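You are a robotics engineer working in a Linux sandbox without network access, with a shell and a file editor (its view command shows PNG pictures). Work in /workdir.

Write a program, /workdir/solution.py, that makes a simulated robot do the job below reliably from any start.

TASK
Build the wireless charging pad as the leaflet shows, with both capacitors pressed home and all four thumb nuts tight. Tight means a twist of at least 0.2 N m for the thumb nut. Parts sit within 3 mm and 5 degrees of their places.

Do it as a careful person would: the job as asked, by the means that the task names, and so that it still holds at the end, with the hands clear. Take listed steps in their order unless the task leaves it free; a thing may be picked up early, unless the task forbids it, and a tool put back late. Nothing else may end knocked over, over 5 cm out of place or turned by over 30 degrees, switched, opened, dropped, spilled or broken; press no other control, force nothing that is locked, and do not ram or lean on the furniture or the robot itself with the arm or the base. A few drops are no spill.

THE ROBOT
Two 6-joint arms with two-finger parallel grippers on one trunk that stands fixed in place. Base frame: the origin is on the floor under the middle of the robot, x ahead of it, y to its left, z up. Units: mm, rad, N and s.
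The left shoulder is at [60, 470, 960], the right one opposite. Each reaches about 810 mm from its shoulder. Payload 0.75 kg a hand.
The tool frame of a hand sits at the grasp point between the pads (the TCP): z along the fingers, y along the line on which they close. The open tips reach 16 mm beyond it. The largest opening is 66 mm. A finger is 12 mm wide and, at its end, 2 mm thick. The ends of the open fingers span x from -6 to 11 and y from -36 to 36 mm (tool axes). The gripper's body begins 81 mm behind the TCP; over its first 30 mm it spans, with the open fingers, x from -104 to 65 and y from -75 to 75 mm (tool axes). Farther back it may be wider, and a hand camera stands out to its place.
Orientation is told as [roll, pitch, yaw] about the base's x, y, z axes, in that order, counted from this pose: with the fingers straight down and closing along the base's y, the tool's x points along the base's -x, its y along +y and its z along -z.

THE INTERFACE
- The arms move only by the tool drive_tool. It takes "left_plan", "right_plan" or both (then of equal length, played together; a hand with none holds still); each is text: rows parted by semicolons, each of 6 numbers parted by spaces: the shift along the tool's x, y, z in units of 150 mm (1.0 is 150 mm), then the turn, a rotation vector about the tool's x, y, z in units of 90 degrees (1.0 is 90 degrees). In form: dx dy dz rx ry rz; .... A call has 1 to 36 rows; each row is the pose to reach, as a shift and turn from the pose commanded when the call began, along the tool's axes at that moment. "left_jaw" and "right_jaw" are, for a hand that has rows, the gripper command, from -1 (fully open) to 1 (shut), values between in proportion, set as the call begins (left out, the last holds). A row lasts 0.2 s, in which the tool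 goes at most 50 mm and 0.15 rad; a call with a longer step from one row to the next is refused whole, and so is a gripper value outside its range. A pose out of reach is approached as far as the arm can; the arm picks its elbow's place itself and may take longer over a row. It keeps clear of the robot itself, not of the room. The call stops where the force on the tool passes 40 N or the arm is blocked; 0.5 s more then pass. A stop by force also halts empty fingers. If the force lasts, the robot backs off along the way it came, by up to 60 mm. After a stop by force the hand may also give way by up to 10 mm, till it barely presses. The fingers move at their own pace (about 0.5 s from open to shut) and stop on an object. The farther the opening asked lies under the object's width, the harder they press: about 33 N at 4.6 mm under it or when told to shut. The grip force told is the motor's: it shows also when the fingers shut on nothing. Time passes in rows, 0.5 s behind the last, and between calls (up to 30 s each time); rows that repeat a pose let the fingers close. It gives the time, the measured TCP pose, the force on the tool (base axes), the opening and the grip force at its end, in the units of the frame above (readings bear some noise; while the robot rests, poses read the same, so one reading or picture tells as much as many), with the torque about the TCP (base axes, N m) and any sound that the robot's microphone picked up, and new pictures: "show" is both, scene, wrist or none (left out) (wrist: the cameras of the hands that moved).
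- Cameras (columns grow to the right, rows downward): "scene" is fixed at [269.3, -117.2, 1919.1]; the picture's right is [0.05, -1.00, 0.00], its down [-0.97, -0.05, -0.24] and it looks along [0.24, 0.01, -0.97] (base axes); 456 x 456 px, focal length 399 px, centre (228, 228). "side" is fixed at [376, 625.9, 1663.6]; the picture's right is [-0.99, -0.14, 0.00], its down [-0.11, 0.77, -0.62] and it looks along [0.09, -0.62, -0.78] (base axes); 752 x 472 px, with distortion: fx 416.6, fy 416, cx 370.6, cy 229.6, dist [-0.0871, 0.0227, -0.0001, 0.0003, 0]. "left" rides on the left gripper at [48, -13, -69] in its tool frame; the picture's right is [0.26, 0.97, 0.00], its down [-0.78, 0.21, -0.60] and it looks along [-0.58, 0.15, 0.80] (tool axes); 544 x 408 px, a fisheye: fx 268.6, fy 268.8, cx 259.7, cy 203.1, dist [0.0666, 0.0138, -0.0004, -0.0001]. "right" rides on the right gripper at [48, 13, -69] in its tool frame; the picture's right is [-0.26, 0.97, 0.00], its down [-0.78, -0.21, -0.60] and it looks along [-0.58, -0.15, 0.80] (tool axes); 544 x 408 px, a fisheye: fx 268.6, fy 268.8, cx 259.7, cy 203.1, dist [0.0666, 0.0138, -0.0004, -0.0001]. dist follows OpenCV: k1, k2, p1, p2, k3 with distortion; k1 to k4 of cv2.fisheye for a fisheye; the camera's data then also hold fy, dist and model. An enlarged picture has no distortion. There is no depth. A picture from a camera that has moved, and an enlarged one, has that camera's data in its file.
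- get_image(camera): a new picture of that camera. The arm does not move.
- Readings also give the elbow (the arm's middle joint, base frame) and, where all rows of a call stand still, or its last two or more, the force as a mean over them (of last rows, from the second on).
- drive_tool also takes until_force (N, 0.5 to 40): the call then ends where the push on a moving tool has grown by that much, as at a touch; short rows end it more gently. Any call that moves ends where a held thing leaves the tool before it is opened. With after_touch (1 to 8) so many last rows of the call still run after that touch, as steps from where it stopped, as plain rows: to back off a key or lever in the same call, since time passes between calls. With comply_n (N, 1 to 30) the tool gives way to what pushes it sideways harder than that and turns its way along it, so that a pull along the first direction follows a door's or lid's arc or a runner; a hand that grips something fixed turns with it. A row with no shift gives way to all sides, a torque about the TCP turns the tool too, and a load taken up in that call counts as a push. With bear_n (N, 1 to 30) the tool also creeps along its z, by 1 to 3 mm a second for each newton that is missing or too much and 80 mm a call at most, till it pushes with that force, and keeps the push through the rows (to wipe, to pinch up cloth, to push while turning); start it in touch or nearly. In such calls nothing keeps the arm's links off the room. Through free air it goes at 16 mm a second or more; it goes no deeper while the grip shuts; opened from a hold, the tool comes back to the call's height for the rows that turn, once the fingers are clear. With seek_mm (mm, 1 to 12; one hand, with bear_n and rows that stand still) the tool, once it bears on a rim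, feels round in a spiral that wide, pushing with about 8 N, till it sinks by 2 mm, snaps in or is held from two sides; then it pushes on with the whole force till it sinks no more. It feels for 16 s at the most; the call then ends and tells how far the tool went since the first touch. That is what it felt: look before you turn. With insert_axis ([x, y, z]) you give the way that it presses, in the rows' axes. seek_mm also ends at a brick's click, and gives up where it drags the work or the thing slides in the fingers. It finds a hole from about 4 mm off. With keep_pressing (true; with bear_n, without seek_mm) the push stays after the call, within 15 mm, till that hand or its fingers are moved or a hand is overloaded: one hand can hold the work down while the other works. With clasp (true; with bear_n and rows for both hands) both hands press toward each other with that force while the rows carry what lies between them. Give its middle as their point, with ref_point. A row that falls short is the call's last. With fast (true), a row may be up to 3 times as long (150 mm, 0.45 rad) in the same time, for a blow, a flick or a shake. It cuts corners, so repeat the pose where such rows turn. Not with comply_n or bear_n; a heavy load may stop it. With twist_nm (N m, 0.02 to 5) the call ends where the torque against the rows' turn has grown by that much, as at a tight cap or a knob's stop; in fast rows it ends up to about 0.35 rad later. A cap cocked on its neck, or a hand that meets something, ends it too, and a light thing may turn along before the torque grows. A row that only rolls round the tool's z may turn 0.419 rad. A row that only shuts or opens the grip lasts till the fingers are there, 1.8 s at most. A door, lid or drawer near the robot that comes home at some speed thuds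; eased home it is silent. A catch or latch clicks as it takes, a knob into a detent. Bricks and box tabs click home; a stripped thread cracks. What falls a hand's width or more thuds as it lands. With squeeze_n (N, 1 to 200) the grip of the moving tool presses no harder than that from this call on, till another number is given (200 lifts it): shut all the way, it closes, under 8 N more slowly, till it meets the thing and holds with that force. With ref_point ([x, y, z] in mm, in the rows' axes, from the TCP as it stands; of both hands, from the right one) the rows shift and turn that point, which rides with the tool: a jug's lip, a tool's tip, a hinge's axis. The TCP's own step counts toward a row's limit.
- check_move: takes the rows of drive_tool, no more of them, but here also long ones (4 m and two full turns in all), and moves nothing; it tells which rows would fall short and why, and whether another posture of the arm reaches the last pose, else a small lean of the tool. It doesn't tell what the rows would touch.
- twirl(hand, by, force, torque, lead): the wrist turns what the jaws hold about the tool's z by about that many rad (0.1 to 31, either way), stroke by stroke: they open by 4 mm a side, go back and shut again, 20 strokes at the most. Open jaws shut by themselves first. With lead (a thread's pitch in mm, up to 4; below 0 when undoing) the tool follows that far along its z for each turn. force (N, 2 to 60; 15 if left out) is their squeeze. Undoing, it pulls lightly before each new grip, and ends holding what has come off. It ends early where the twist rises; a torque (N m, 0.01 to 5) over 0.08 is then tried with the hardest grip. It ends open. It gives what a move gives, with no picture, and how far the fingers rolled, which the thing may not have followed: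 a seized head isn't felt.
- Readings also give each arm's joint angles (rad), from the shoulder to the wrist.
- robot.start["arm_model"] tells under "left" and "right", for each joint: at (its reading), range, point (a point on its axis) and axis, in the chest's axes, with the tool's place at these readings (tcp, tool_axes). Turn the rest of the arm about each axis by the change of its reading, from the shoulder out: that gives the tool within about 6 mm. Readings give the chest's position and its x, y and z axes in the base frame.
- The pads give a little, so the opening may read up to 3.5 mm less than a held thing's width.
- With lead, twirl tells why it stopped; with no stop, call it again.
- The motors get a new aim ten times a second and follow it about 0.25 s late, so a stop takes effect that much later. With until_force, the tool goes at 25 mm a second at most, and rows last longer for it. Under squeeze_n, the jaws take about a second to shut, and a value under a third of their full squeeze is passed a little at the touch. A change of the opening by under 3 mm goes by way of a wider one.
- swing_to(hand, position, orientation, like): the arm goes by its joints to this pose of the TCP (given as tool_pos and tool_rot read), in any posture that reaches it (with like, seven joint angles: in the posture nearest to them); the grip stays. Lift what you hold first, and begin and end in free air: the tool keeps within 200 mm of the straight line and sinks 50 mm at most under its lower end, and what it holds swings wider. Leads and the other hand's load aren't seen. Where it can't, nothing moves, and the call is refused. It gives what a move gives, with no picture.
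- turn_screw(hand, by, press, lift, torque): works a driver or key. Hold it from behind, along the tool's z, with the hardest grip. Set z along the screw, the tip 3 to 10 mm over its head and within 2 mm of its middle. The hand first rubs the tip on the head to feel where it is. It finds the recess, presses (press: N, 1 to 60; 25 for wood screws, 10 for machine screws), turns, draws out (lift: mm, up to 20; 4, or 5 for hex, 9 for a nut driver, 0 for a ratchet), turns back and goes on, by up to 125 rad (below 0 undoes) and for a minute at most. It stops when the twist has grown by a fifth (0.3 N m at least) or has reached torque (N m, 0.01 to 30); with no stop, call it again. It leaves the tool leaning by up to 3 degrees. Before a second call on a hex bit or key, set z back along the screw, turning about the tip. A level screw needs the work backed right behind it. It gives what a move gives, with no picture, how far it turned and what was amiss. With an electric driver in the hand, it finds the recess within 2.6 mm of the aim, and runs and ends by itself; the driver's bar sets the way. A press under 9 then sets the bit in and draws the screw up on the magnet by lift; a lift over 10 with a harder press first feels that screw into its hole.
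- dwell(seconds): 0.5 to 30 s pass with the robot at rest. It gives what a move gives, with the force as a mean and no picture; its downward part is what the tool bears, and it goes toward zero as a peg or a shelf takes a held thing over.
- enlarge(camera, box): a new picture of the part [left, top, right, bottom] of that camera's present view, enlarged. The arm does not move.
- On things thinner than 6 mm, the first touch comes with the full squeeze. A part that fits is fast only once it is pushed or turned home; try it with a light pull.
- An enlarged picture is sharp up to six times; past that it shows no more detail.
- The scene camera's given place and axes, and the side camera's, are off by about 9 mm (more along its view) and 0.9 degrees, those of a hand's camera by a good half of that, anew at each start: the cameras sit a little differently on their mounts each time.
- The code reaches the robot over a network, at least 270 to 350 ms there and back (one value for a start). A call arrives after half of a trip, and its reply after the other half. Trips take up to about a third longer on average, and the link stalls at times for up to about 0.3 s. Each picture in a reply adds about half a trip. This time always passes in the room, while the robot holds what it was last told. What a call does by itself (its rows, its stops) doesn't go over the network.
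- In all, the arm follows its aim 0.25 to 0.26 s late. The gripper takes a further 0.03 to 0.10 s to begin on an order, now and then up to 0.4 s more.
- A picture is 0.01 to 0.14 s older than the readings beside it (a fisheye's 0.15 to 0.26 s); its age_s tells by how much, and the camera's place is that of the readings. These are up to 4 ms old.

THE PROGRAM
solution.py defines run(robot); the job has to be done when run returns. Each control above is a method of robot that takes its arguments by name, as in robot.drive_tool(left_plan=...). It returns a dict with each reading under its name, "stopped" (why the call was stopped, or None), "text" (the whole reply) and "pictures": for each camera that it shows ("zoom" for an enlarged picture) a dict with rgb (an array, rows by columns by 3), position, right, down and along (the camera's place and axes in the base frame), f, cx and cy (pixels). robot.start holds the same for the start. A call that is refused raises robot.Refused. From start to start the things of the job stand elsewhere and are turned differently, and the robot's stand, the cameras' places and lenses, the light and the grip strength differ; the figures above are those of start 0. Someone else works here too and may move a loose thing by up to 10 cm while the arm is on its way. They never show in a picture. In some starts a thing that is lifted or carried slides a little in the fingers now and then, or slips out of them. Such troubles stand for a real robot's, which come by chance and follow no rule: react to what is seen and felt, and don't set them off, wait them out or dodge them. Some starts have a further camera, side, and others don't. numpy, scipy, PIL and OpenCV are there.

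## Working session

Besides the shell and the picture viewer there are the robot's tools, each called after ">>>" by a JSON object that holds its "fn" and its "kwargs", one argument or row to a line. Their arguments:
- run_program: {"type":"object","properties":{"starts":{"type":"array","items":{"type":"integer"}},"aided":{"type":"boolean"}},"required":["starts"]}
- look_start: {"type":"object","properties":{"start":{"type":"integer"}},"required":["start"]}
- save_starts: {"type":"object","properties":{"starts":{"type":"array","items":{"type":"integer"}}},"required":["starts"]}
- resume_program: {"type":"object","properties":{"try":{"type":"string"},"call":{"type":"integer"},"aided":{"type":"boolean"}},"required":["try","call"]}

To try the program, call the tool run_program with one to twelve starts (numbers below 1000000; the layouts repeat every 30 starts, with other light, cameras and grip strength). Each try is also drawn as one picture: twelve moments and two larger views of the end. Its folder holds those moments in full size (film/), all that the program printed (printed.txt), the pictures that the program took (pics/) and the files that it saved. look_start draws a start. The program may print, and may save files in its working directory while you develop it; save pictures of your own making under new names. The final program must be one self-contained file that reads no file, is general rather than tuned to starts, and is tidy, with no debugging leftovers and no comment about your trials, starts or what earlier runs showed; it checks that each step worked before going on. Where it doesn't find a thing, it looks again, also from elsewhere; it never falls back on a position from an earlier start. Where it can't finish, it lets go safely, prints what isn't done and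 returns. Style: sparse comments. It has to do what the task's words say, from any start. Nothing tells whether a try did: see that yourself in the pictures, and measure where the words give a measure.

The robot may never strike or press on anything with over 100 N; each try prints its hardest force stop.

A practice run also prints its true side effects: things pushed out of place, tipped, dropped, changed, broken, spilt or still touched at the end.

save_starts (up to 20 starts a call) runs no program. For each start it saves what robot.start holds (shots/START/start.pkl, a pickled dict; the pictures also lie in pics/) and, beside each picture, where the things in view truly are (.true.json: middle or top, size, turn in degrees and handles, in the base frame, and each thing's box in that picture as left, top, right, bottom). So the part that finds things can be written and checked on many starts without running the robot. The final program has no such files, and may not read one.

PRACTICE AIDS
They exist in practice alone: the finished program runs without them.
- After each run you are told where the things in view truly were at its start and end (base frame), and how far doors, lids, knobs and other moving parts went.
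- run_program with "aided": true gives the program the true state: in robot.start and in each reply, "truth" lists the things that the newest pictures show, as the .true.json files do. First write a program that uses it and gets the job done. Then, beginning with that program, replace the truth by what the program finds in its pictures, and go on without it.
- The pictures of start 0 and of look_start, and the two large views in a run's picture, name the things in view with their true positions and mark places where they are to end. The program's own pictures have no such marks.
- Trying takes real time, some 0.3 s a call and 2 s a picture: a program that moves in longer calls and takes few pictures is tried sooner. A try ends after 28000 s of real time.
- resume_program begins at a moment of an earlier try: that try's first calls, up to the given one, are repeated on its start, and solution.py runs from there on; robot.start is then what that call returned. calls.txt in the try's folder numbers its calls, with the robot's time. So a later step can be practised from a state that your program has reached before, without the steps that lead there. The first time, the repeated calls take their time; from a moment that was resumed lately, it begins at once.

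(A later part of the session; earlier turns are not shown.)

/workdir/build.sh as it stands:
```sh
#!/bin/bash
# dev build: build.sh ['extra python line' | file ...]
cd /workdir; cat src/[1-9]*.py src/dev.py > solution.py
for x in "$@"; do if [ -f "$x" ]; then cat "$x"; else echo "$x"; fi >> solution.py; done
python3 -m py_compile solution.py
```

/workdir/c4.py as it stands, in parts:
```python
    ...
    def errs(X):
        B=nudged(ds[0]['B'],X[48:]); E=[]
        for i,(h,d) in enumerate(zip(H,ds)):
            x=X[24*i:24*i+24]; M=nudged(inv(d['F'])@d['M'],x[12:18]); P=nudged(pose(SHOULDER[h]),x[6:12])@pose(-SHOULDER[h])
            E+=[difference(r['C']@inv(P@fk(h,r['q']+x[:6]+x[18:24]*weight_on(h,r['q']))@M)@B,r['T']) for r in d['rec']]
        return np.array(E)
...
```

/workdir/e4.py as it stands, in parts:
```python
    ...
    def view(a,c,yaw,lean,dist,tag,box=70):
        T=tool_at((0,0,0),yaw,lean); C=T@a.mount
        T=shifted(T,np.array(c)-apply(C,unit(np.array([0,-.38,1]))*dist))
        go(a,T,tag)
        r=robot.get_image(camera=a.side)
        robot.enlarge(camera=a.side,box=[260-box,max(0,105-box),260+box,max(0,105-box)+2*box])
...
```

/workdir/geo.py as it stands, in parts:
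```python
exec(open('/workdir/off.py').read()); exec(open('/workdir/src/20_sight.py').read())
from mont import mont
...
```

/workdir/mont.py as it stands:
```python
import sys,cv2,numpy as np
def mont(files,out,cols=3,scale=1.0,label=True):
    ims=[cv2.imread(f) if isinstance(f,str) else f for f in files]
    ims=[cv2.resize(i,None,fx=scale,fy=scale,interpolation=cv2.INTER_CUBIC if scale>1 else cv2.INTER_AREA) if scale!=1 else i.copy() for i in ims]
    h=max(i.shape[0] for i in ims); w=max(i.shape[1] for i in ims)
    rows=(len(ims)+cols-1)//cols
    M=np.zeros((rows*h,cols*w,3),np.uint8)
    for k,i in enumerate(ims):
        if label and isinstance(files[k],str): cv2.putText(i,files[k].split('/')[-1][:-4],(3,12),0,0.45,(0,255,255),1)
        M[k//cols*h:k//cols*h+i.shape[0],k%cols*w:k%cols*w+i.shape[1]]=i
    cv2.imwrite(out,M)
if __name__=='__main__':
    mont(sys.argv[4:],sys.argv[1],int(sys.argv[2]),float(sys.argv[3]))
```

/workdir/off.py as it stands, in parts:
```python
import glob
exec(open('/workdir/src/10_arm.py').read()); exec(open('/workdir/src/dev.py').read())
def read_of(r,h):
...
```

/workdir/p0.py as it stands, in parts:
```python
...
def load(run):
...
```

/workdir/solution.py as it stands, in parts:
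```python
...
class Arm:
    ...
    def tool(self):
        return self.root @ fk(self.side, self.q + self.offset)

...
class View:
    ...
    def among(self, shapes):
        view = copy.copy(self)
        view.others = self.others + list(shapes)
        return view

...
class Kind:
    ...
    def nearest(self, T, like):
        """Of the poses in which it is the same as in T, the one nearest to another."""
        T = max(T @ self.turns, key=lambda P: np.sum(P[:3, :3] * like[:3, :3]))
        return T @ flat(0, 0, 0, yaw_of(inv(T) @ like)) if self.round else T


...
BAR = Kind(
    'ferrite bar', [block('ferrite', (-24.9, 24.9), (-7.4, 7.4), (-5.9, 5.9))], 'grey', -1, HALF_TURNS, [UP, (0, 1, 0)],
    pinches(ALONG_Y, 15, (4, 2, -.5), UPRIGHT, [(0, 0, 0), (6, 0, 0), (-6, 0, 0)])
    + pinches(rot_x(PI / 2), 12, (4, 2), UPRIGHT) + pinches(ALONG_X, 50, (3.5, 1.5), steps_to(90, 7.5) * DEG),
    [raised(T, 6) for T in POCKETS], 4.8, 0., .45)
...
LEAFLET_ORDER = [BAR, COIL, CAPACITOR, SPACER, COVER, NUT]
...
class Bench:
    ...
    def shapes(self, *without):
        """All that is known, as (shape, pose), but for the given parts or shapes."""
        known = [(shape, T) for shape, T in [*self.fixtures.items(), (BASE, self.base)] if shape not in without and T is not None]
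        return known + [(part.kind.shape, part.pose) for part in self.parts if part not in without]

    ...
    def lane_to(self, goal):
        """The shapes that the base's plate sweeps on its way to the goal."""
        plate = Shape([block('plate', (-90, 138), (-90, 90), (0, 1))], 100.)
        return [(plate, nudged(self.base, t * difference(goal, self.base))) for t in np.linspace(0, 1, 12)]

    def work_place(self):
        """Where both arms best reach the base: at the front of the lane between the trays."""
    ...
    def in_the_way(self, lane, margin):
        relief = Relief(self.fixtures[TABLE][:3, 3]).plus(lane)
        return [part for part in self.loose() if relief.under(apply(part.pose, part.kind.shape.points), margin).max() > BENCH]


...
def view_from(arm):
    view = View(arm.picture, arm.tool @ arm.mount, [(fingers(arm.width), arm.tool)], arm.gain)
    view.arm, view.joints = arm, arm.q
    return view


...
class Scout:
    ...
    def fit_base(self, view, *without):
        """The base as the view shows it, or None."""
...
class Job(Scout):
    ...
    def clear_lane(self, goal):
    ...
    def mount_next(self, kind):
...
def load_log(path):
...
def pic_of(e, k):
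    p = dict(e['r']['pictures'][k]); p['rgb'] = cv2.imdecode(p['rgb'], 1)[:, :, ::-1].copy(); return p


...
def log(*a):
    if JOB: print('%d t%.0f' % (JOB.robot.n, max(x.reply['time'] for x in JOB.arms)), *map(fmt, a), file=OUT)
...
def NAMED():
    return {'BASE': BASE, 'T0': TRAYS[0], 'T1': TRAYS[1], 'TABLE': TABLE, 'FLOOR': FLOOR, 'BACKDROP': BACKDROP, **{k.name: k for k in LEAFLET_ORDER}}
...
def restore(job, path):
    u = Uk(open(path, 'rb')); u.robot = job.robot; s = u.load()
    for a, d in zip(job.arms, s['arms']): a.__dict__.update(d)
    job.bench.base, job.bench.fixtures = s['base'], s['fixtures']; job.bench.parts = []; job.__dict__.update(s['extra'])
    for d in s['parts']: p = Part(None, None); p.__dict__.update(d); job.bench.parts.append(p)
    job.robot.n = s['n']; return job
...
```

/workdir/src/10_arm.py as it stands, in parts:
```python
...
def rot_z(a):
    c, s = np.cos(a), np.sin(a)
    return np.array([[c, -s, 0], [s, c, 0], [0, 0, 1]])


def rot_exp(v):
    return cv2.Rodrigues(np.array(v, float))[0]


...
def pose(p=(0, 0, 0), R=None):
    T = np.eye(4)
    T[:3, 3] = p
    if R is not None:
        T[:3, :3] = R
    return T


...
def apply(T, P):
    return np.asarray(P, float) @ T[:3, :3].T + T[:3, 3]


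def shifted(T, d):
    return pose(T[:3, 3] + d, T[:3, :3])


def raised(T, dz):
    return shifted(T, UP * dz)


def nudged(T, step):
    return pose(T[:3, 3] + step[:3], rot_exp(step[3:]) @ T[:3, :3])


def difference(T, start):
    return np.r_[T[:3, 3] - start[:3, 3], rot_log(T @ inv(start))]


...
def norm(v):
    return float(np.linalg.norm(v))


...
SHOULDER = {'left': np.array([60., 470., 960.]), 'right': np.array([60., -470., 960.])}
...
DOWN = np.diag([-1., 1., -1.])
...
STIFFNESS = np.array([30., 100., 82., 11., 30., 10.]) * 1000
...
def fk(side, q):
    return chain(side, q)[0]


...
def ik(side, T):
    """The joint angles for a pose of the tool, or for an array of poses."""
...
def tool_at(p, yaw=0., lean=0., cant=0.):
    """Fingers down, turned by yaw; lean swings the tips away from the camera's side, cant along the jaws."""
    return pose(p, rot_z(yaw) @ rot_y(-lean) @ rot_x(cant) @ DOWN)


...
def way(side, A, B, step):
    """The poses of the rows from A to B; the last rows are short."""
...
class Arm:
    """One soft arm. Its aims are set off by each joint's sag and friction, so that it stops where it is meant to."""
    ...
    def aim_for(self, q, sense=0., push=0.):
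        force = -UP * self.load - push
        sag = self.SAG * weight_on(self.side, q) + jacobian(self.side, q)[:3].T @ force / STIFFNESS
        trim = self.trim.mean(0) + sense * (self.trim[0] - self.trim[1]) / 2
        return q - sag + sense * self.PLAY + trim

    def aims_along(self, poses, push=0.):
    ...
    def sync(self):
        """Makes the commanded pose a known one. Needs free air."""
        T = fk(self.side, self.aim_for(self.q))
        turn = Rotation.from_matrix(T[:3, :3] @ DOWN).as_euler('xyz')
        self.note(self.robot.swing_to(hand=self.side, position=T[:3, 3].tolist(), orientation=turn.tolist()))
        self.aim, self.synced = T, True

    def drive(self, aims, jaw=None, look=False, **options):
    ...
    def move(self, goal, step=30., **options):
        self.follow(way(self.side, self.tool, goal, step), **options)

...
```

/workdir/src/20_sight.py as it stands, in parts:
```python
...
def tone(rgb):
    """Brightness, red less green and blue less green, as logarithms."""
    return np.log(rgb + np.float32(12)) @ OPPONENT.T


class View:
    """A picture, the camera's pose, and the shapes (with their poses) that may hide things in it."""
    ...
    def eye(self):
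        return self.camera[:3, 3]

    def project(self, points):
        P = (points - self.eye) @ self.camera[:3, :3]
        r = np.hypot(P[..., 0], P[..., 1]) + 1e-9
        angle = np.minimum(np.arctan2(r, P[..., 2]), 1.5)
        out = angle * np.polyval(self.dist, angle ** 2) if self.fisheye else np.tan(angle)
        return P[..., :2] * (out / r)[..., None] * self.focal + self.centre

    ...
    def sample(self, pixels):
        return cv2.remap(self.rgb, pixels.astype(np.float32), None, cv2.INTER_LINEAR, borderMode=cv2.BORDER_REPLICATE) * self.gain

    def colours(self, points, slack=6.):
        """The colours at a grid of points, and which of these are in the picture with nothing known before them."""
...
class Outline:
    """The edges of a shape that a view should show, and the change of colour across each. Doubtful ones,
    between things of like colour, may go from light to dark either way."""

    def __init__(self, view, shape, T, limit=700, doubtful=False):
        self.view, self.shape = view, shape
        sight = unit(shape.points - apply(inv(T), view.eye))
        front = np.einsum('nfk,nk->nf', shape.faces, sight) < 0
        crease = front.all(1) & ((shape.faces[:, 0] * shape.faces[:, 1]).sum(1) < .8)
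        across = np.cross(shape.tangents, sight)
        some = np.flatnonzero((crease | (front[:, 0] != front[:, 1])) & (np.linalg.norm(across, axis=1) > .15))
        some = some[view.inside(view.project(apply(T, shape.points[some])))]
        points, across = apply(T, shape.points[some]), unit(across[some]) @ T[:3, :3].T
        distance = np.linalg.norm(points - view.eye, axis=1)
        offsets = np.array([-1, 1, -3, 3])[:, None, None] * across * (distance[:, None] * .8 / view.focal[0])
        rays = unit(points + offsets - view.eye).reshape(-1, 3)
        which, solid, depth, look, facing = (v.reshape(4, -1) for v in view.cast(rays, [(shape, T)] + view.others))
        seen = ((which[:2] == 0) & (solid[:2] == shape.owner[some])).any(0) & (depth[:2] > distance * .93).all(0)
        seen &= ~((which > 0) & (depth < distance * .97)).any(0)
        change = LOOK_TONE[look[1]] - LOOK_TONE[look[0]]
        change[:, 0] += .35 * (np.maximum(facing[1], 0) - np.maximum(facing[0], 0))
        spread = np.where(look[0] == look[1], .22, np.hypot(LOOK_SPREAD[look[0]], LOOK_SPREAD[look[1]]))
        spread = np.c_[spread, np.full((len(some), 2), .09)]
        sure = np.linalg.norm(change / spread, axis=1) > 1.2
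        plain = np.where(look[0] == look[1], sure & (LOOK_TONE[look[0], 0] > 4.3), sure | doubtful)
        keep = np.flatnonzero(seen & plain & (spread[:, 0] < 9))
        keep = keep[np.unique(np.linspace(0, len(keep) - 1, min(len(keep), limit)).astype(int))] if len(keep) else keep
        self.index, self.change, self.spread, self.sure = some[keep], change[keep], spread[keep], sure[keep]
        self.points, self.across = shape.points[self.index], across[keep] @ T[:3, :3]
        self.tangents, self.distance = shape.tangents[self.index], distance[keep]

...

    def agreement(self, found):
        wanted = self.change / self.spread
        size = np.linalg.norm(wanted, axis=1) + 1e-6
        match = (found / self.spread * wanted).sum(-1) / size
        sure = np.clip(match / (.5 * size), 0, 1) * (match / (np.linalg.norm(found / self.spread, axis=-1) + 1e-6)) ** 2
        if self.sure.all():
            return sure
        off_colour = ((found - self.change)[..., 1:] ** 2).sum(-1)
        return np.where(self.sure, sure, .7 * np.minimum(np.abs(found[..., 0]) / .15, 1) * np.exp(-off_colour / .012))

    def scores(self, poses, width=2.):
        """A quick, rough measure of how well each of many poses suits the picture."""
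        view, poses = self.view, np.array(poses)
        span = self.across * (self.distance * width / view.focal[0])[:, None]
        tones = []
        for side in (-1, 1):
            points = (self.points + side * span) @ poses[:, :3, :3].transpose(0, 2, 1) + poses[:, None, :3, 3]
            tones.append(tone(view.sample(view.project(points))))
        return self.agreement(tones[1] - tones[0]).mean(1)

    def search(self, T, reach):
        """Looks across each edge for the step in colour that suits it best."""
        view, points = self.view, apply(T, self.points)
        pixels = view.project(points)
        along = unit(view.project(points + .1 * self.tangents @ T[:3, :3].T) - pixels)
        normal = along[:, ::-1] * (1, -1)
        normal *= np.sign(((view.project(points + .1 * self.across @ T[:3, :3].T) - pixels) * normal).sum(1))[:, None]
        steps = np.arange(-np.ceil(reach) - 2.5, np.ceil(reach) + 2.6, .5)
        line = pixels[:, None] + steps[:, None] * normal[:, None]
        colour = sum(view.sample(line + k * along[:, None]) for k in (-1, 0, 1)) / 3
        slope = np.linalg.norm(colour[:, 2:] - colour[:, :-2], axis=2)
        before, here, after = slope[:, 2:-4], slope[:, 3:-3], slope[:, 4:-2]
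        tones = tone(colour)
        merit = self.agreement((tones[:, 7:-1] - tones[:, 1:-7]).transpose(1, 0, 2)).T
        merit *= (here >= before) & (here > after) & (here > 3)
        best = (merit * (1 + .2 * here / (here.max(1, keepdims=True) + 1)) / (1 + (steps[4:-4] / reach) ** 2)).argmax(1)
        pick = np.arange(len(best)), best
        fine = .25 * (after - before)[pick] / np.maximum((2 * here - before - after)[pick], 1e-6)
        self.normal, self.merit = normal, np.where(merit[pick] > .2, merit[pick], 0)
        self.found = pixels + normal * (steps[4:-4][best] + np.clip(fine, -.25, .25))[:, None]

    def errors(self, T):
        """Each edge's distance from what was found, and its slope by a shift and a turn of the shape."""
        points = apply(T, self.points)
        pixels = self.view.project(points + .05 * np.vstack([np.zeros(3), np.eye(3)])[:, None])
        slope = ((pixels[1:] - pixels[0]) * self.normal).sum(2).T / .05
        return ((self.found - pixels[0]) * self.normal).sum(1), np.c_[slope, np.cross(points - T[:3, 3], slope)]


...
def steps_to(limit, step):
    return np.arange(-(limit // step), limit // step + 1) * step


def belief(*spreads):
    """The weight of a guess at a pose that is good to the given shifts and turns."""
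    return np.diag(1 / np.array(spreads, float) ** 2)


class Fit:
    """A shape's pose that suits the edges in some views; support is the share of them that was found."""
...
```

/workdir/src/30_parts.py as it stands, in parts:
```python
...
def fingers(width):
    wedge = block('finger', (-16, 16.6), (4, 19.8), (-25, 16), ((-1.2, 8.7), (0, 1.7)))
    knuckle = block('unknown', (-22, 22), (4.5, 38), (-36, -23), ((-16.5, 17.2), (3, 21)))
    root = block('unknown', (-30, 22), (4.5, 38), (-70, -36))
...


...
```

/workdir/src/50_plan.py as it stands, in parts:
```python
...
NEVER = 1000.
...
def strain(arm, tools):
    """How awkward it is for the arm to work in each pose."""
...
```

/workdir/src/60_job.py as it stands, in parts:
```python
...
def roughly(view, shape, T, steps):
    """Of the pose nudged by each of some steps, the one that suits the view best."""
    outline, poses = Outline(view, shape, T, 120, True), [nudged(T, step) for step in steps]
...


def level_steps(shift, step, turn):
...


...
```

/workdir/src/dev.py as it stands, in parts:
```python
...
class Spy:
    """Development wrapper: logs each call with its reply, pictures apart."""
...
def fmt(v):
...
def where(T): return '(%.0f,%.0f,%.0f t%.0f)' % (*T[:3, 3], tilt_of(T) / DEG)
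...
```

View /workdir/v/a.png

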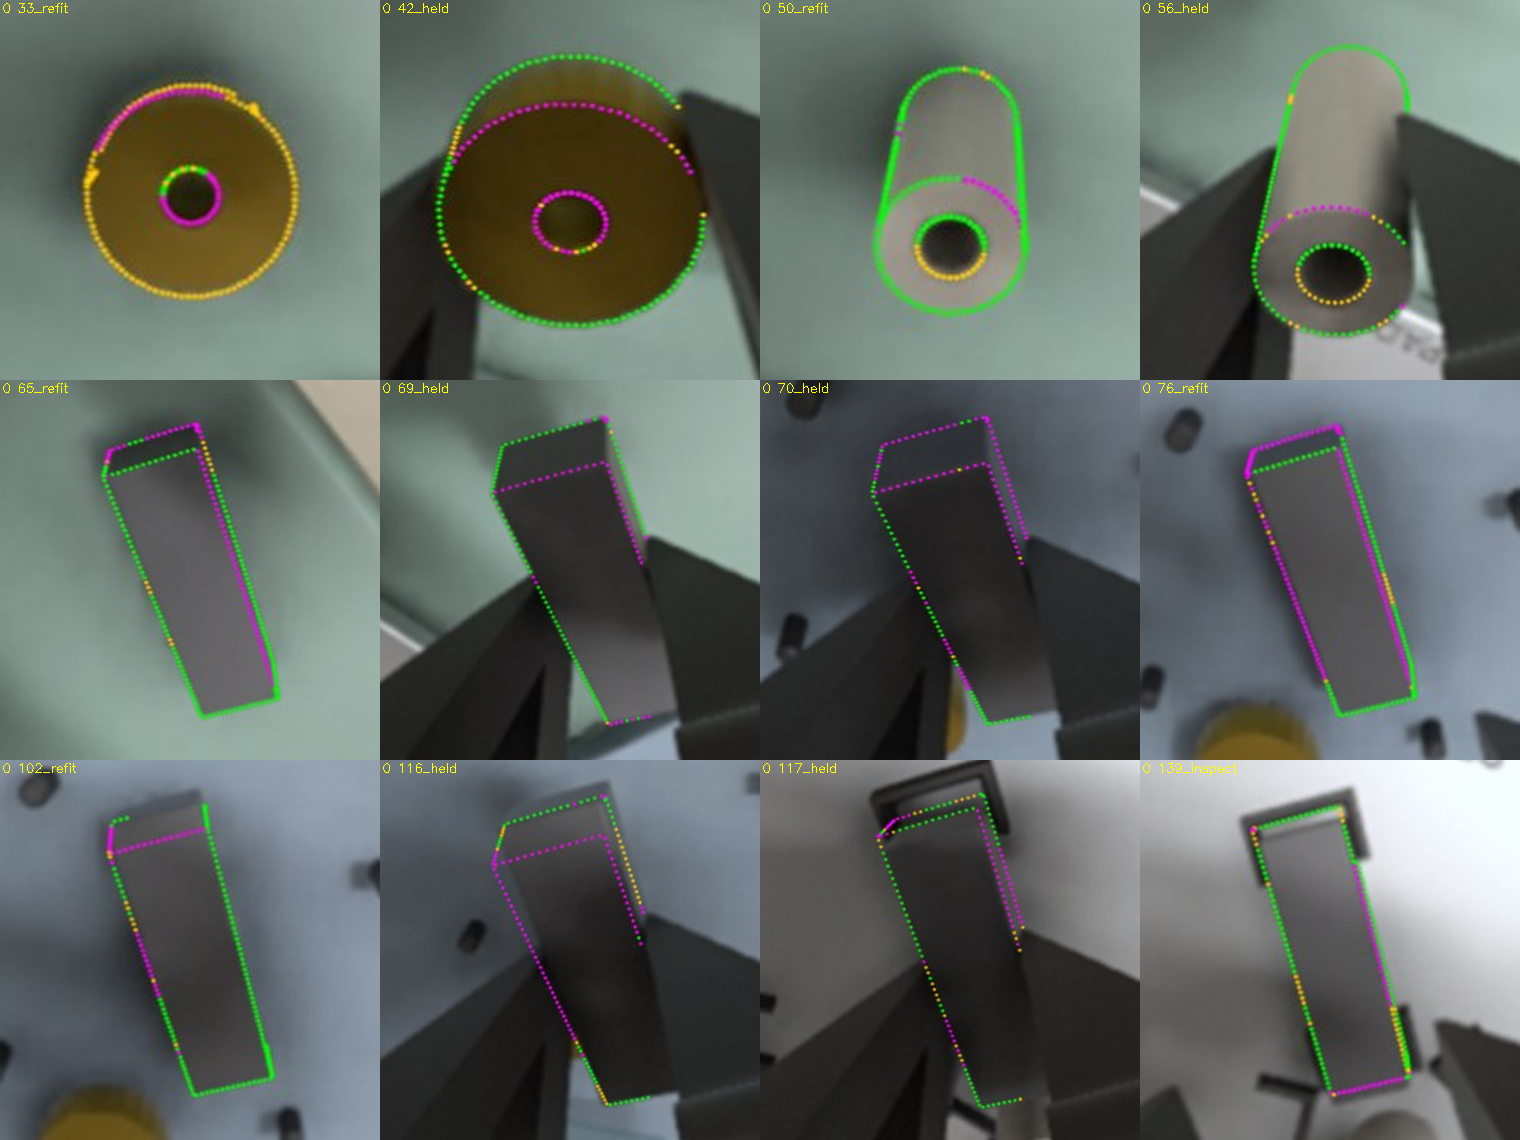

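```bash
cd /workdir; cat > e11.py <<'EOF'
STIFFNESS[:] = np.array([65., 200., 120., 30., 32., 7.]) * 1000
def run(robot):
    robot=Spy(robot); out=[]; rng=np.random.default_rng(int(abs(robot.start['left_tool_pos'][0]*10)))
    a=Arm(robot,'left'); b=Arm(robot,'right'); b.sync(); b.move(tool_at((300,-450,1000))); a.sync(); a.learn=lambda:None
    for _ in range(3): a.move(tool_at((400,20+5*_,900),-.5,.1),look=True)
    bias=np.zeros((3,6))
    for k in range(15):
        v=k%3; r=rng.uniform(470,585); h=rng.uniform(-1.2,-.7); lean=rng.choice([0,0,.1,.2,.35]); yaw=h+rng.uniform(-1.5,1.5)
        goal=pose(SHOULDER['left']*(1,1,0)+rot_z(h)@(r,0,rng.uniform(835,850)), rot_exp(rot_z(h)@(0,-lean,0))@rot_z(yaw)@DOWN)
        if strain(a,goal[None])[0]>=NEVER: continue
        a.move(raised(goal,25)); R=np.kron(np.eye(2),rot_z(h)); q=ik('left',goal)
        for it in range(4):
            off=rot_z(h)@np.array([(-7,-5,20),(-16,-10,35),(-14,-10,35)][v])
            sense=np.sign(q-ik('left',shifted(goal,off)))*(np.abs(q-ik('left',shifted(goal,off)))>.002)
            if v==0:
                g=nudged(goal,R@bias[v]); top=shifted(g,off)
                aims=a.aims_along(way('left',a.tool,top,10.)+[shifted(g,off*t) for t in np.linspace(1,0,7)])
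            else:
                end=nudged(fk('left',a.aim_for(q,sense)),R@bias[v])
                if v==1: aims=[shifted(end,off)]*3+[shifted(end,off*t) for t in np.linspace(1,0,9)[1:]]
                else: aims=[shifted(end,off)]*3+[shifted(end,off*(t,t,1)) for t in (.7,.4,.15,0)]+[raised(end,z) for z in (30,25,20,15,10,5,0)]
            a.drive(aims,look=True); e=R.T@difference(a.tool,goal); bias[v]-=e*(.7,.7,.7,0,0,.5)
            out.append((k,v,it,q[2],lean,e))
        T=a.tool; A=a.aim
        a.drive([raised(A,-z) for z in (3,6)],look=True); out.append((k,v,-1,q[2],lean,R.T@difference(a.tool,T)))
        a.drive([raised(A,-z) for z in (10,14,18,22,26)],look=True); out.append((k,v,-2,q[2],lean,R.T@difference(a.tool,T)))
        pickle.dump((out,bias),open('exp.pkl','wb'))
    a.move(raised(a.tool,100))
EOF
./build.sh e11.py
```

```text
(no output)
```

>>> {"fn": "run_program", "kwargs": {
  "starts": [0,3,7]
}}

```text
start 0: the program ran to its end; ended at 369 s after 112 calls; force stops 0; side effects: none; picture: runs/019_start0/film.png
truly, at the start (base frame, mm): pad base middle [600.0, -60.0, 774.0], turned -90.0 degrees; ferrite bar middle [557.0, 282.0, 751.0], turned 179.0 degrees; ferrite bar middle [474.0, 133.0, 751.0], turned 28.0 degrees; ferrite bar middle [730.0, 383.0, 746.0], turned -82.0 degrees; ferrite bar middle [401.0, 302.0, 746.0], turned -122.0 degrees; ferrite bar middle [573.0, 381.0, 746.0], turned 62.0 degrees; ferrite bar middle [411.0, -14.0, 746.0], turned 66.0 degrees; copper coil middle [637.0, 164.0, 757.0], turned -4.0 degrees; clear cover middle [641.0, -325.0, 770.0], turned -90.0 degrees; spacer middle [433.0, -94.0, 760.0], turned 159.0 degrees; spacer middle [501.0, -393.0, 765.0], turned -157.0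 degrees; spacer middle [548.0, -177.0, 760.0], turned 69.0 degrees; spacer middle [533.0, -525.0, 760.0], turned -164.0 degrees; film capacitor middle [493.0, 328.0, 764.0], turned -77.0 degrees; film capacitor middle [648.0, 379.0, 758.0], turned -49.0 degrees; thumb nut middle [527.0, -272.0, 752.0], turned 39.0 degrees
truly, at the end (base frame, mm): pad base middle [600.0, -60.0, 774.0], turned -90.0 degrees; ferrite bar middle [557.0, 282.0, 751.0], turned 179.0 degrees; ferrite bar middle [474.0, 133.0, 751.0], turned 28.0 degrees; ferrite bar middle [730.0, 383.0, 746.0], turned -82.0 degrees; ferrite bar middle [401.0, 302.0, 746.0], turned -122.0 degrees; ferrite bar middle [573.0, 381.0, 746.0], turned 62.0 degrees; ferrite bar middle [411.0, -14.0, 746.0], turned 66.0 degrees; copper coil middle [637.0, 164.0, 757.0], turned -4.0 degrees; clear cover middle [641.0, -325.0, 770.0], turned -90.0 degrees; spacer middle [433.0, -94.0, 760.0], turned 159.0 degrees; spacer middle [501.0, -393.0, 765.0], turned -157.0 degrees; spacer middle [548.0, -177.0, 760.0], turned 69.0 degrees; spacer middle [533.0, -525.0, 760.0], turned -164.0 degrees; film capacitor middle [493.0, 328.0, 764.0], turned -77.0 degrees; film capacitor middle [648.0, 379.0, 758.0], turned -49.0 degrees; thumb nut middle [527.0, -272.0, 752.0], turned 39.0 degrees

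start 3: the program ran to its end; ended at 353 s after 112 calls; force stops 0; side effects: none; picture: runs/019_start3/film.png
truly, at the start (base frame, mm): pad base middle [446.0, -54.0, 774.0], turned -93.0 degrees; ferrite bar middle [280.0, 403.0, 746.0], turned -79.0 degrees; ferrite bar middle [394.0, 302.0, 751.0], turned -5.0 degrees; ferrite bar middle [623.0, 181.0, 746.0], turned 0.0 degrees; ferrite bar middle [511.0, 381.0, 746.0], turned 162.0 degrees; ferrite bar middle [280.0, -123.0, 746.0], turned 88.0 degrees; ferrite bar middle [325.0, 251.0, 751.0], turned -153.0 degrees; copper coil middle [481.0, 160.0, 757.0], turned -90.0 degrees; clear cover middle [491.0, -325.0, 770.0], turned -90.0 degrees; spacer middle [441.0, -444.0, 765.0], turned -134.0 degrees; spacer middle [309.0, -261.0, 765.0], turned -72.0 degrees; spacer middle [349.0, -256.0, 765.0], turned 2.0 degrees; spacer middle [564.0, -206.0, 765.0], turned 76.0 degrees; film capacitor middle [346.0, 407.0, 758.0], turned 77.0 degrees; film capacitor middle [653.0, 273.0, 758.0], turned 53.0 degrees; thumb nut middle [265.0, -491.0, 747.0], turned -5.0 degrees
truly, at the end (base frame, mm): pad base middle [446.0, -54.0, 774.0], turned -93.0 degrees; ferrite bar middle [280.0, 403.0, 746.0], turned -79.0 degrees; ferrite bar middle [394.0, 302.0, 751.0], turned -5.0 degrees; ferrite bar middle [623.0, 181.0, 746.0], turned 0.0 degrees; ferrite bar middle [511.0, 381.0, 746.0], turned 162.0 degrees; ferrite bar middle [280.0, -123.0, 746.0], turned 88.0 degrees; ferrite bar middle [325.0, 251.0, 751.0], turned -153.0 degrees; copper coil middle [481.0, 160.0, 757.0], turned -90.0 degrees; clear cover middle [491.0, -325.0, 770.0], turned -90.0 degrees; spacer middle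 [441.0, -444.0, 765.0], turned -134.0 degrees; spacer middle [309.0, -261.0, 765.0], turned -72.0 degrees; spacer middle [349.0, -256.0, 765.0], turned 2.0 degrees; spacer middle [564.0, -206.0, 765.0], turned 76.0 degrees; film capacitor middle [346.0, 407.0, 758.0], turned 77.0 degrees; film capacitor middle [653.0, 273.0, 758.0], turned 53.0 degrees; thumb nut middle [265.0, -491.0, 747.0], turned -5.0 degrees

start 7: the program ran to its end; ended at 348 s after 112 calls; force stops 0; side effects: none; picture: runs/019_start7/film.png
truly, at the start (base frame, mm): pad base middle [477.0, -6.0, 774.0], turned -89.0 degrees; ferrite bar middle [304.0, 290.0, 746.0], turned 92.0 degrees; ferrite bar middle [392.0, 461.0, 746.0], turned 126.0 degrees; ferrite bar middle [401.0, 251.0, 751.0], turned 147.0 degrees; ferrite bar middle [584.0, 429.0, 746.0], turned 18.0 degrees; ferrite bar middle [399.0, 337.0, 751.0], turned 176.0 degrees; ferrite bar middle [391.0, 191.0, 751.0], turned 140.0 degrees; copper coil middle [531.0, 210.0, 757.0], turned -90.0 degrees; clear cover middle [541.0, -275.0, 770.0], turned -90.0 degrees; spacer middle [540.0, -473.0, 760.0], turned -139.0 degrees; spacer middle [450.0, -128.0, 760.0], turned 120.0 degrees; spacer middle [317.0, -391.0, 760.0], turned 117.0 degrees; spacer middle [297.0, -318.0, 760.0], turned -165.0 degrees; film capacitor middle [671.0, 290.0, 758.0], turned 109.0 degrees; film capacitor middle [496.0, 368.0, 764.0], turned -17.0 degrees; thumb nut middle [303.0, -219.0, 747.0], turned -121.0 degrees
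truly, at the end (base frame, mm): pad base middle [477.0, -6.0, 774.0], turned -89.0 degrees; ferrite bar middle [304.0, 290.0, 746.0], turned 92.0 degrees; ferrite bar middle [392.0, 461.0, 746.0], turned 126.0 degrees; ferrite bar middle [401.0, 251.0, 751.0], turned 147.0 degrees; ferrite bar middle [584.0, 429.0, 746.0], turned 18.0 degrees; ferrite bar middle [399.0, 337.0, 751.0], turned 176.0 degrees; ferrite bar middle [391.0, 191.0, 751.0], turned 140.0 degrees; copper coil middle [531.0, 210.0, 757.0], turned -90.0 degrees; clear cover middle [541.0, -275.0, 770.0], turned -90.0 degrees; spacer middle [540.0, -473.0, 760.0], turned -139.0 degrees; spacer middle [450.0, -128.0, 760.0], turned 120.0 degrees; spacer middle [317.0, -391.0, 760.0], turned 117.0 degrees; spacer middle [297.0, -318.0, 760.0], turned -165.0 degrees; film capacitor middle [671.0, 290.0, 758.0], turned 109.0 degrees; film capacitor middle [496.0, 368.0, 764.0], turned -17.0 degrees; thumb nut middle [303.0, -219.0, 747.0], turned -121.0 degrees
```

```bash
cd /workdir; cat > x11.py <<'EOF'
import pickle,sys,glob,numpy as np
np.set_printoptions(precision=2,suppress=True,linewidth=200)
K=np.array([1,1,1,1000,1000,1000]); A=[]
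for f in sorted(glob.glob(f'runs/{sys.argv[1]}_*/exp.pkl')):
    out,bias=pickle.load(open(f,'rb')); print(f,(bias*K).round(1).tolist()); A+=out
for v in sorted({o[1] for o in A}):
    for it in (0,1,2,3,-1,-2):
        E=np.array([o[5]*K for o in A if o[1]==v and o[2]==it and o[0]>2])
        if len(E): print(v,it,len(E),'mean',E.mean(0),'sd',E.std(0))
EOF
python3 x11.py 019
```

```text
runs/019_start0/exp.pkl [[0.3, -0.8, -0.6, 0.0, 0.0, 1.6], [-0.1, -0.5, 0.5, 0.0, 0.0, 1.3], [-5.5, -1.8, -6.1, 0.0, 0.0, 1.2]]
runs/019_start3/exp.pkl [[-0.4, 1.6, 0.5, 0.0, 0.0, -2.2], [-0.3, 1.6, 0.4, 0.0, 0.0, 1.7], [-5.9, 1.4, -4.7, 0.0, 0.0, 3.5]]
runs/019_start7/exp.pkl [[-1.3, 0.7, -1.7, 0.0, 0.0, 1.2], [-0.4, 1.0, -0.3, 0.0, 0.0, 2.5], [-6.5, 0.8, -6.6, 0.0, 0.0, -1.4]]
0 0 12 mean [ 0.12 -0.21 -0.23 -0.13 -2.92 -0.22] sd [0.6  0.5  1.2  2.2  2.96 2.14]
0 1 12 mean [-0.18 -0.08 -0.04 -0.53 -2.66 -1.07] sd [0.56 0.97 0.87 1.7  2.05 2.5 ]
0 2 12 mean [-0.39  0.41  0.04  0.95 -1.83 -0.13] sd [0.76 0.94 0.44 1.5  1.78 1.45]
0 3 12 mean [ 0.3  -0.1  -0.04 -0.61 -3.29  0.68] sd [0.43 0.62 0.3  1.65 1.75 1.69]
0 -1 12 mean [ 1.88  0.14 -3.55 -0.04 -6.31 -0.1 ] sd [0.75 0.22 1.12 0.25 4.12 0.37]
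0 -2 12 mean [  4.46   0.26 -20.91  -0.02 -16.13  -0.23] sd [1.21 0.26 0.87 0.22 1.47 0.55]
1 0 12 mean [-0.09  0.19  0.27 -0.84 -0.96 -0.52] sd [0.76 0.86 1.02 2.1  2.38 1.62]
1 1 12 mean [ 0.32 -0.05 -0.25 -0.72 -1.24 -0.47] sd [0.55 0.64 0.74 2.   1.55 1.54]
1 2 12 mean [-0.13 -0.24  0.02 -0.63 -0.97 -0.54] sd [0.33 0.75 0.76 2.09 1.3  1.43]
1 3 12 mean [-0.23  0.28  0.05 -0.74 -1.82 -0.32] sd [0.67 0.89 0.63 1.64 1.45 2.45]
1 -1 12 mean [ 2.09  0.25 -3.6  -0.15 -6.41  0.02] sd [0.5  0.34 0.92 0.15 2.89 0.33]
1 -2 12 mean [  5.57   0.49 -20.32  -0.07 -17.04  -0.42] sd [0.62 0.54 1.29 0.19 0.73 1.36]
2 0 12 mean [ -0.13   0.08   0.04  -0.64 -18.54  -0.27] sd [1.29 0.7  1.8  1.61 1.8  1.66]
2 1 12 mean [ -0.01   0.11   0.42  -0.65 -18.67  -0.26] sd [0.54 0.43 0.8  1.43 1.68 1.56]
2 2 12 mean [  0.19  -0.2   -0.24  -0.65 -18.39  -0.2 ] sd [0.61 0.38 0.7  1.44 1.66 1.93]
2 3 12 mean [  0.13   0.04   0.16  -1.03 -18.79  -0.37] sd [0.74 0.39 0.7  1.32 1.99 2.16]
2 -1 12 mean [-0.19  0.03 -6.15 -0.13  0.71  0.11] sd [0.68 0.07 0.52 0.2  1.76 0.19]
2 -2 12 mean [ -0.43   0.14 -26.01  -0.25  -0.08   0.1 ] sd [1.02 0.19 0.71 0.23 1.22 0.21]
```

```bash
cd /workdir
cat > rp.py <<'EOF'
# replay run 014 step by step, and keep the contexts of close-up fits
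import sys,glob
run=sys.argv[1]
src=open(f'runs/{run}/solution.py').read(); exec(src)
L=load_log(f'runs/{run}/log.pkl')
class Div(Exception): pass
class Rep:
    class Refused(Exception): pass
    def __init__(s,n): s.n=n; s.start=s.full(0)
    def full(s,n):
        r=dict(L[n]['r']); r['pictures']={k:pic_of(L[n],k) for k in r['pictures']}; return r
    def __getattr__(s,name):
        def call(**kw):
            s.n+=1
            if s.n>=len(L): raise Div()
            e=L[s.n]
            if e['name']!=name or set(e['kw'])!=set(kw): raise Div()
            return s.full(s.n)
        return call
C=[]
def pack(v):
    d=dict(v.__dict__); d.pop('arm',None); d['rgb']=cv2.imencode('.png',v.rgb)[1]
    names={id(x):k for k,x in NAMED().items()}; names.update({id(k.shape):k.name for k in LEAFLET_ORDER})
    d['others']=[(names.get(id(s),('fingers',abs(s.solids[0][1][1,0,1])*2)),T) for s,T in v.others]; return d
r0=Job.refit
def refit(s,part,views):
    C.append(dict(name='refit',n=s.robot.n,kind=part.kind.name,guess=part.pose,flat=part.flat,views=[pack(v.among(s.bench.shapes(part))) for v in views])); return r0(s,part,views)
Job.refit=refit
h0=Job.fit_held
def fit_held(s):
    g=s.grip; C.append(dict(name='held',n=s.robot.n,kind=g.part.kind.name,guess=g.arm.tool@g.held,tool=g.arm.tool,views=[pack(view_from(g.arm).among(s.bench.shapes(g.part)))])); return h0(s)
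Job.fit_held=fit_held
i0=Job.inspect
def inspect(s,part,seat,view):
    b=s.fit_base(view); C.append(dict(name='inspect',n=s.robot.n,kind=part.kind.name,guess=part.kind.nearest(b@seat,part.pose),views=[pack(view.among(s.bench.shapes(part)))])); return i0(s,part,seat,view)
Job.inspect=inspect
for f in sorted(glob.glob(f'runs/{run}/snaps/state*.pkl'))[2:]:
    job=restore(Job(Rep(0)),f); n=job.robot.n
    for a in job.arms: a.reply=job.robot.full(n)
    b=job.bench
    try:
        if not b.fixtures: continue
        goal=b.work_place()
        if not any(p.seat is not None for p in b.parts) and b.in_the_way(b.lane_to(goal),6): job.clear_lane(goal)
        elif 'slide' in [l for l in open(f'runs/{run}/out.txt') if l.startswith('%d '%n)][-1]: continue
        else: job.mount_next(BAR)
    except (Div,Trouble) as e: print(n,'diverged',job.robot.n,e)
pickle.dump(C,open(f'runs/{run}/ctx.pkl','wb')); print(len(C))
EOF
export OMP_NUM_THREADS=1; (python3 rp.py 014_start0 > /tmp/a0.txt 2>&1 & python3 rp.py 014_start3 > /tmp/a3.txt 2>&1; wait); tail -n 4 /tmp/a0.txt /tmp/a3.txt
```

```text
==> /tmp/a0.txt <==
  File "/workdir/rp.py", line 5, in <module>
    L=load_log(f'runs/{run}/log.pkl')
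  File "<string>", line 1958, in load_log
FileNotFoundError: [Errno 2] No such file or directory: 'runs/<function run at 0x7f21b0f04040>/log.pkl'

==> /tmp/a3.txt <==
  File "/workdir/rp.py", line 5, in <module>
    L=load_log(f'runs/{run}/log.pkl')
  File "<string>", line 1958, in load_log
FileNotFoundError: [Errno 2] No such file or directory: 'runs/<function run at 0x7f9c602b4040>/log.pkl'
```

```bash
cd /workdir; sed -i 's/^run=sys/RUN=sys/; s/{run}/{RUN}/g' rp.py; export OMP_NUM_THREADS=1; (python3 rp.py 014_start0 > /tmp/a0.txt 2>&1 & python3 rp.py 014_start3 > /tmp/a3.txt 2>&1; wait); tail -n 4 /tmp/a0.txt /tmp/a3.txt
```

```text
==> /tmp/a0.txt <==
257 diverged 260 
312 diverged 317 
438 diverged 439 
110

==> /tmp/a3.txt <==
62 diverged 66 
81 diverged 83 
139 diverged 140 
3
```

```bash
cd /workdir; python3 - <<'EOF'
s=open('src/20_sight.py').read()
s=s.replace('''    """The edges of a shape that a view should show, and the change of colour across each. Doubtful ones,
    between things of like colour, may go from light to dark either way."""
''','''    """The edges of a shape that a view should show, and the change of colour across each. Doubtful ones, between
    things of like colour, may go from light to dark either way; in the hand's shade any sharp step will do."""
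''')
s=s.replace('''        self.view, self.shape = view, shape
        sight =''','''        self.view, self.shape = view, shape
        self.shaded = doubtful and norm(T[:3, 3] - view.eye) < 200
        sight =''')
s=s.replace("keep = np.flatnonzero(seen & plain & (spread[:, 0] < 9))","keep = np.flatnonzero(seen & (plain | self.shaded) & (spread[:, 0] < 9))")
a=s.index("    def agreement(self, found):"); b=s.index("    def scores(self")
s=s[:a]+'''    def agreement(self, before, after):
        found, wanted = tone(after) - tone(before), self.change / self.spread
        size = np.linalg.norm(wanted, axis=1) + 1e-6
        match = (found / self.spread * wanted).sum(-1) / size
        sure = np.clip(match / (.5 * size), 0, 1) * (match / (np.linalg.norm(found / self.spread, axis=-1) + 1e-6)) ** 2
        if self.shaded:
            step = np.linalg.norm(after - before, axis=-1) / (6 + .07 * (after + before).mean(-1))
            return np.minimum(step, 1) * (.6 + .4 * sure * self.sure)
        if self.sure.all():
            return sure
        off_colour = ((found - self.change)[..., 1:] ** 2).sum(-1)
        return np.where(self.sure, sure, .7 * np.minimum(np.abs(found[..., 0]) / .15, 1) * np.exp(-off_colour / .012))

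'''+s[b:]
s=s.replace('''        tones = []
        for side''','''        colours = []
        for side''').replace('''            tones.append(tone(view.sample(view.project(points))))
        return self.agreement(tones[1] - tones[0]).mean(1)''','''            colours.append(view.sample(view.project(points)))
        return self.agreement(*colours).mean(1)''')
s=s.replace('''        colour = sum(view.sample(line + k * along[:, None]) for k in (-1, 0, 1)) / 3
''','''        colour = np.mean([view.sample(line + k * along[:, None]) for k in steps_to(1 + self.shaded, 1)], 0)
''')
s=s.replace('''        tones = tone(colour)
        merit = self.agreement((tones[:, 7:-1] - tones[:, 1:-7]).transpose(1, 0, 2)).T
        merit *= (here >= before) & (here > after) & (here > 3)
''','''        merit = self.agreement(colour[:, 1:-7].transpose(1, 0, 2), colour[:, 7:-1].transpose(1, 0, 2)).T
        merit *= (here >= before) & (here > after) & (here > 3 - self.shaded)
        if self.shaded:
            merit *= here > 1.6 * np.minimum(slope[:, :-6], slope[:, 6:])
''')
open('src/20_sight.py','w').write(s)
EOF
cat > cx.py <<'EOF'
import glob,sys
exec(''.join(open(f).read() for f in sorted(glob.glob('/workdir/src/[1-9]*.py'))+['/workdir/src/dev.py']))
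from mont import mont
KINDS={k.name:k for k in LEAFLET_ORDER}
def unpack(d):
    v=View.__new__(View); v.__dict__.update(d); v.rgb=cv2.imdecode(d['rgb'],1); N=NAMED()
    v.others=[(fingers(s[1]) if isinstance(s,tuple) else getattr(N[s],'shape',N[s]),T) for s,T in d['others']]; return v
def contexts(run):
    C=pickle.load(open(f'runs/{run}/ctx.pkl','rb')) if os.path.exists(f'runs/{run}/ctx.pkl') else load_log(f'runs/{run}/snaps/ctx.pkl')
    for c in C: c['views']=[unpack(d) for d in c['views']]; c['kind']=KINDS.get(c['kind'])
    return C
def tile(fit,text,size=300,k=0):
    if len(fit.outlines)<=k: return np.zeros((size,size,3),np.uint8)
    o=fit.outlines[k]; v=o.view; px=v.project(apply(fit.pose,o.points)); e,_=o.errors(fit.pose); c=(px.min(0)+px.max(0))/2; h=max((px.max(0)-px.min(0)).max()/2+12,30); s=size/2/h
    M=np.float32([[s,0,s*(h-c[0]+.5)-.5],[0,s,s*(h-c[1]+.5)-.5]])
    im=cv2.warpAffine(np.uint8(255*(np.clip(v.rgb*v.gain,0,255)/255.)**.7),M,(size,size),flags=cv2.INTER_CUBIC)[:,:,::-1].copy()
    for p,m,x in zip(px,o.merit,e): cv2.circle(im,tuple(np.round((M@np.r_[p,1])*8).astype(int)),6,(0,255,0) if m>0 and abs(x)<.8 else (0,200,255) if m>0 else (255,0,255),-1,cv2.LINE_AA,3)
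    cv2.putText(im,text,(2,12),0,.42,(0,255,255),1); return im
EOF
cat > t1.py <<'EOF'
exec(open('cx.py').read())
C=contexts('014_start0'); rng=np.random.default_rng(0); ims=[]
for c in C:
    if c['name']!='refit' or not c['flat']: continue
    k=c['kind']; P=belief(5,5,.3,.004,.004,.3); f=Fit(c['views'],k.shape,c['guess'],P,5.,doubtful=True); errs=[]
    for _ in range(4):
        g=nudged(c['guess'],rng.normal(0,1,6)*(3,3,0,0,0,.08*(not k.round)))
        st=roughly(c['views'][0],k.shape,g,level_steps(9,1.5,0 if k.round else 12))
        h=max((Fit(c['views'],k.shape,g,P,5.,s,doubtful=True) for s in (g,st)),key=lambda f:f.support); errs.append(norm(difference(k.nearest(h.pose,f.pose),f.pose)*(1,1,1,25,25,25)))
    far=[Fit(c['views'],k.shape,shifted(c['guess'],d),P,5.,doubtful=True).support for d in ((30,0,0),(0,30,0),(-25,-25,0))]
    print(c['n'],k.name,'%.2f'%f.support,f.count,fmt(difference(f.pose,c['guess'])*K),fmt(np.array(errs)),np.array(far)); ims.append(tile(f,'%d %.2f'%(c['n'],f.support),250))
mont(ims[:18],'v/a.png',6)
EOF
export OMP_NUM_THREADS=1; python3 t1.py
```

```text
33 thumb nut 0.62 202 [-0.1 0.3 0.2 0.0 -0.1 1.4] [0.0 0.0 0.0 0.0] [0.06 0.07 0.16]
36 thumb nut 0.70 202 [-0.3 -0.2 0.2 0.0 -0.1 0.8] [0.0 0.2 0.0 0.0] [0.1  0.07 0.12]
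50 spacer 0.84 213 [-0.5 0.0 0.1 0.0 0.0 6.4] [0.0 0.0 0.0 0.0] [0.22 0.   0.11]
64 spacer 0.91 213 [1.3 -0.6 0.1 -0.2 0.0 -1.3] [0.0 0.0 0.0 0.0] [0.03 0.   0.13]
65 ferrite bar 0.83 231 [-0.2 -0.3 0.0 -0.0 0.1 0.3] [0.0 0.0 0.0 0.0] [0.05 0.18 0.14]
76 ferrite bar 0.73 230 [0.3 -0.5 0.1 -0.0 -0.0 -0.3] [0.0 0.0 0.0 0.0] [0.25 0.15 0.09]
102 ferrite bar 0.71 230 [-0.8 0.5 -0.1 -0.1 0.0 -1.3] [0.0 0.0 0.0 0.0] [0.26 0.18 0.1 ]
105 ferrite bar 0.67 230 [-0.1 0.2 -0.1 -0.0 0.0 -0.4] [0.0 0.0 0.0 0.0] [0.22 0.15 0.11]
108 ferrite bar 0.67 230 [-0.2 0.0 -0.2 -0.0 0.0 -0.4] [0.0 0.0 0.0 0.0] [0.23 0.13 0.1 ]
160 ferrite bar 0.73 192 [-1.0 -0.2 0.0 0.0 -0.1 -0.0] [0.0 0.0 0.0 0.1] [0.09 0.2  0.07]
181 ferrite bar 0.57 192 [-1.6 -0.6 0.0 -0.0 -0.0 -0.1] [3.3 3.4 3.4 3.3] [0.22 0.14 0.09]
185 ferrite bar 0.68 194 [1.1 0.3 -0.1 -0.0 -0.0 2.3] [0.6 1.6 0.0 1.6] [0.38 0.06 0.19]
189 ferrite bar 0.55 193 [-1.3 -0.5 -0.1 -0.1 -0.1 -0.6] [3.4 3.4 0.1 0.1] [0.23 0.11 0.08]
194 ferrite bar 0.59 193 [-1.1 -0.8 -0.1 -0.1 -0.0 -1.1] [3.4 3.4 3.4 3.4] [0.26 0.15 0.1 ]
198 ferrite bar 0.67 194 [0.8 0.8 -0.1 -0.0 -0.0 0.3] [0.9 1.3 0.7 1.3] [0.32 0.11 0.26]
202 ferrite bar 0.61 213 [-0.6 -0.1 -0.1 -0.0 -0.1 0.0] [0.9 3.4 0.9 3.4] [0.2  0.07 0.09]
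205 ferrite bar 0.60 212 [-0.1 -0.0 -0.1 -0.0 -0.1 0.2] [0.0 0.0 0.0 0.0] [0.19 0.03 0.13]
208 ferrite bar 0.58 212 [-0.3 -0.2 -0.1 -0.1 -0.1 0.4] [3.3 0.1 0.0 0.5] [0.23 0.07 0.08]
210 ferrite bar 0.92 179 [-0.2 -0.3 -0.2 -0.0 0.0 0.0] [0.0 0.0 0.0 0.0] [0.14 0.1  0.07]
228 ferrite bar 0.75 171 [0.1 -0.6 0.3 -0.1 -0.1 -0.3] [0.0 0.0 0.0 0.0] [0.24 0.12 0.02]
232 ferrite bar 0.56 230 [-0.1 0.1 -0.0 -0.1 -0.0 0.0] [0.6 2.0 0.0 1.1] [0.24 0.11 0.09]
235 ferrite bar 0.53 230 [-0.1 0.3 -0.1 -0.0 0.0 0.8] [3.6 1.5 1.3 1.9] [0.28 0.09 0.12]
241 ferrite bar 0.67 194 [0.1 0.6 -0.0 -0.1 -0.1 -1.3] [2.8 2.8 0.3 0.0] [0.32 0.08 0.13]
260 ferrite bar 0.58 211 [-0.2 -0.2 -0.0 -0.0 0.0 0.8] [2.7 2.7 0.0 2.7] [0.24 0.13 0.1 ]
263 ferrite bar 0.66 182 [1.3 -0.8 -0.1 -0.0 0.0 -0.3] [0.1 2.0 2.7 0.1] [0.22 0.12 0.16]
267 ferrite bar 0.69 183 [0.6 0.0 -0.0 -0.0 0.0 -0.4] [0.0 0.4 2.0 0.0] [0.22 0.1  0.18]
288 ferrite bar 0.92 169 [-0.2 -0.3 -0.2 -0.1 0.1 0.2] [0.0 0.0 0.0 0.0] [0.24 0.07 0.07]
308 ferrite bar 0.76 141 [-1.5 -0.2 0.2 -0.1 -0.1 -0.1] [0.1 0.0 0.0 0.0] [0.24 0.05 0.02]
310 ferrite bar 0.66 204 [0.3 0.8 -0.1 0.1 0.1 0.4] [1.3 0.5 0.5 0.0] [0.24 0.13 0.06]
313 ferrite bar 0.68 191 [-0.1 0.3 -0.0 -0.0 -0.0 0.8] [1.0 1.1 0.0 0.2] [0.22 0.15 0.09]
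332 ferrite bar 0.76 130 [0.4 0.0 0.1 0.0 -0.0 0.0] [0.0 0.0 0.0 0.0] [0.12 0.15 0.2 ]
346 ferrite bar 0.90 130 [-0.7 0.7 -0.0 0.0 -0.0 0.2] [0.0 0.3 0.0 0.0] [0.08 0.08 0.27]
347 ferrite bar 0.82 198 [0.3 -0.9 -0.1 -0.0 -0.0 0.2] [0.0 0.0 0.0 0.0] [0.09 0.2  0.32]
367 ferrite bar 0.69 116 [0.5 -0.0 0.0 -0.0 -0.0 0.7] [4.6 0.3 4.6 4.6] [0.22 0.07 0.03]
372 spacer 0.81 215 [-1.2 -0.1 0.0 0.0 0.0 -3.8] [0.0 0.0 0.0 0.0] [0.16 0.13 0.17]
384 spacer 0.89 215 [0.5 0.3 0.0 0.0 -0.0 0.8] [0.0 0.0 0.0 0.0] [0.11 0.14 0.11]
387 ferrite bar 0.80 640 [0.1 -0.1 0.0 0.0 -0.0 0.1] [0.0 0.0 0.0 0.0] [0.13 0.1  0.02]
388 spacer 0.78 213 [-0.2 0.2 0.0 0.0 0.0 4.4] [0.0 0.0 0.0 0.0] [0.01 0.11 0.2 ]
402 spacer 0.89 213 [0.8 0.2 0.1 -0.0 0.2 -5.1] [0.0 0.0 0.0 0.0] [0.3  0.17 0.04]
405 ferrite bar 0.78 639 [-0.1 0.0 0.1 0.0 -0.0 0.1] [0.0 0.0 3.9 0.0] [0.15 0.1  0.03]
406 spacer 0.88 213 [-0.2 0.0 0.1 -0.0 0.0 5.2] [0.0 0.0 0.0 0.0] [0.24 0.14 0.11]
420 spacer 0.90 213 [0.7 -0.3 0.1 -0.1 0.1 -2.0] [0.0 0.0 0.0 0.0] [0.08 0.11 0.08]
423 ferrite bar 0.79 638 [-0.1 0.0 0.0 0.0 -0.0 -0.1] [0.0 0.0 3.9 0.0] [0.14 0.09 0.03]
424 spacer 0.86 215 [-0.4 0.1 0.1 0.1 -0.0 6.1] [0.0 0.0 0.0 0.0] [0.06 0.1  0.15]
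438 spacer 0.91 213 [1.3 0.5 0.1 -0.1 -0.0 -3.8] [0.0 0.0 0.0 0.0] [0.08 0.12 0.06]
```

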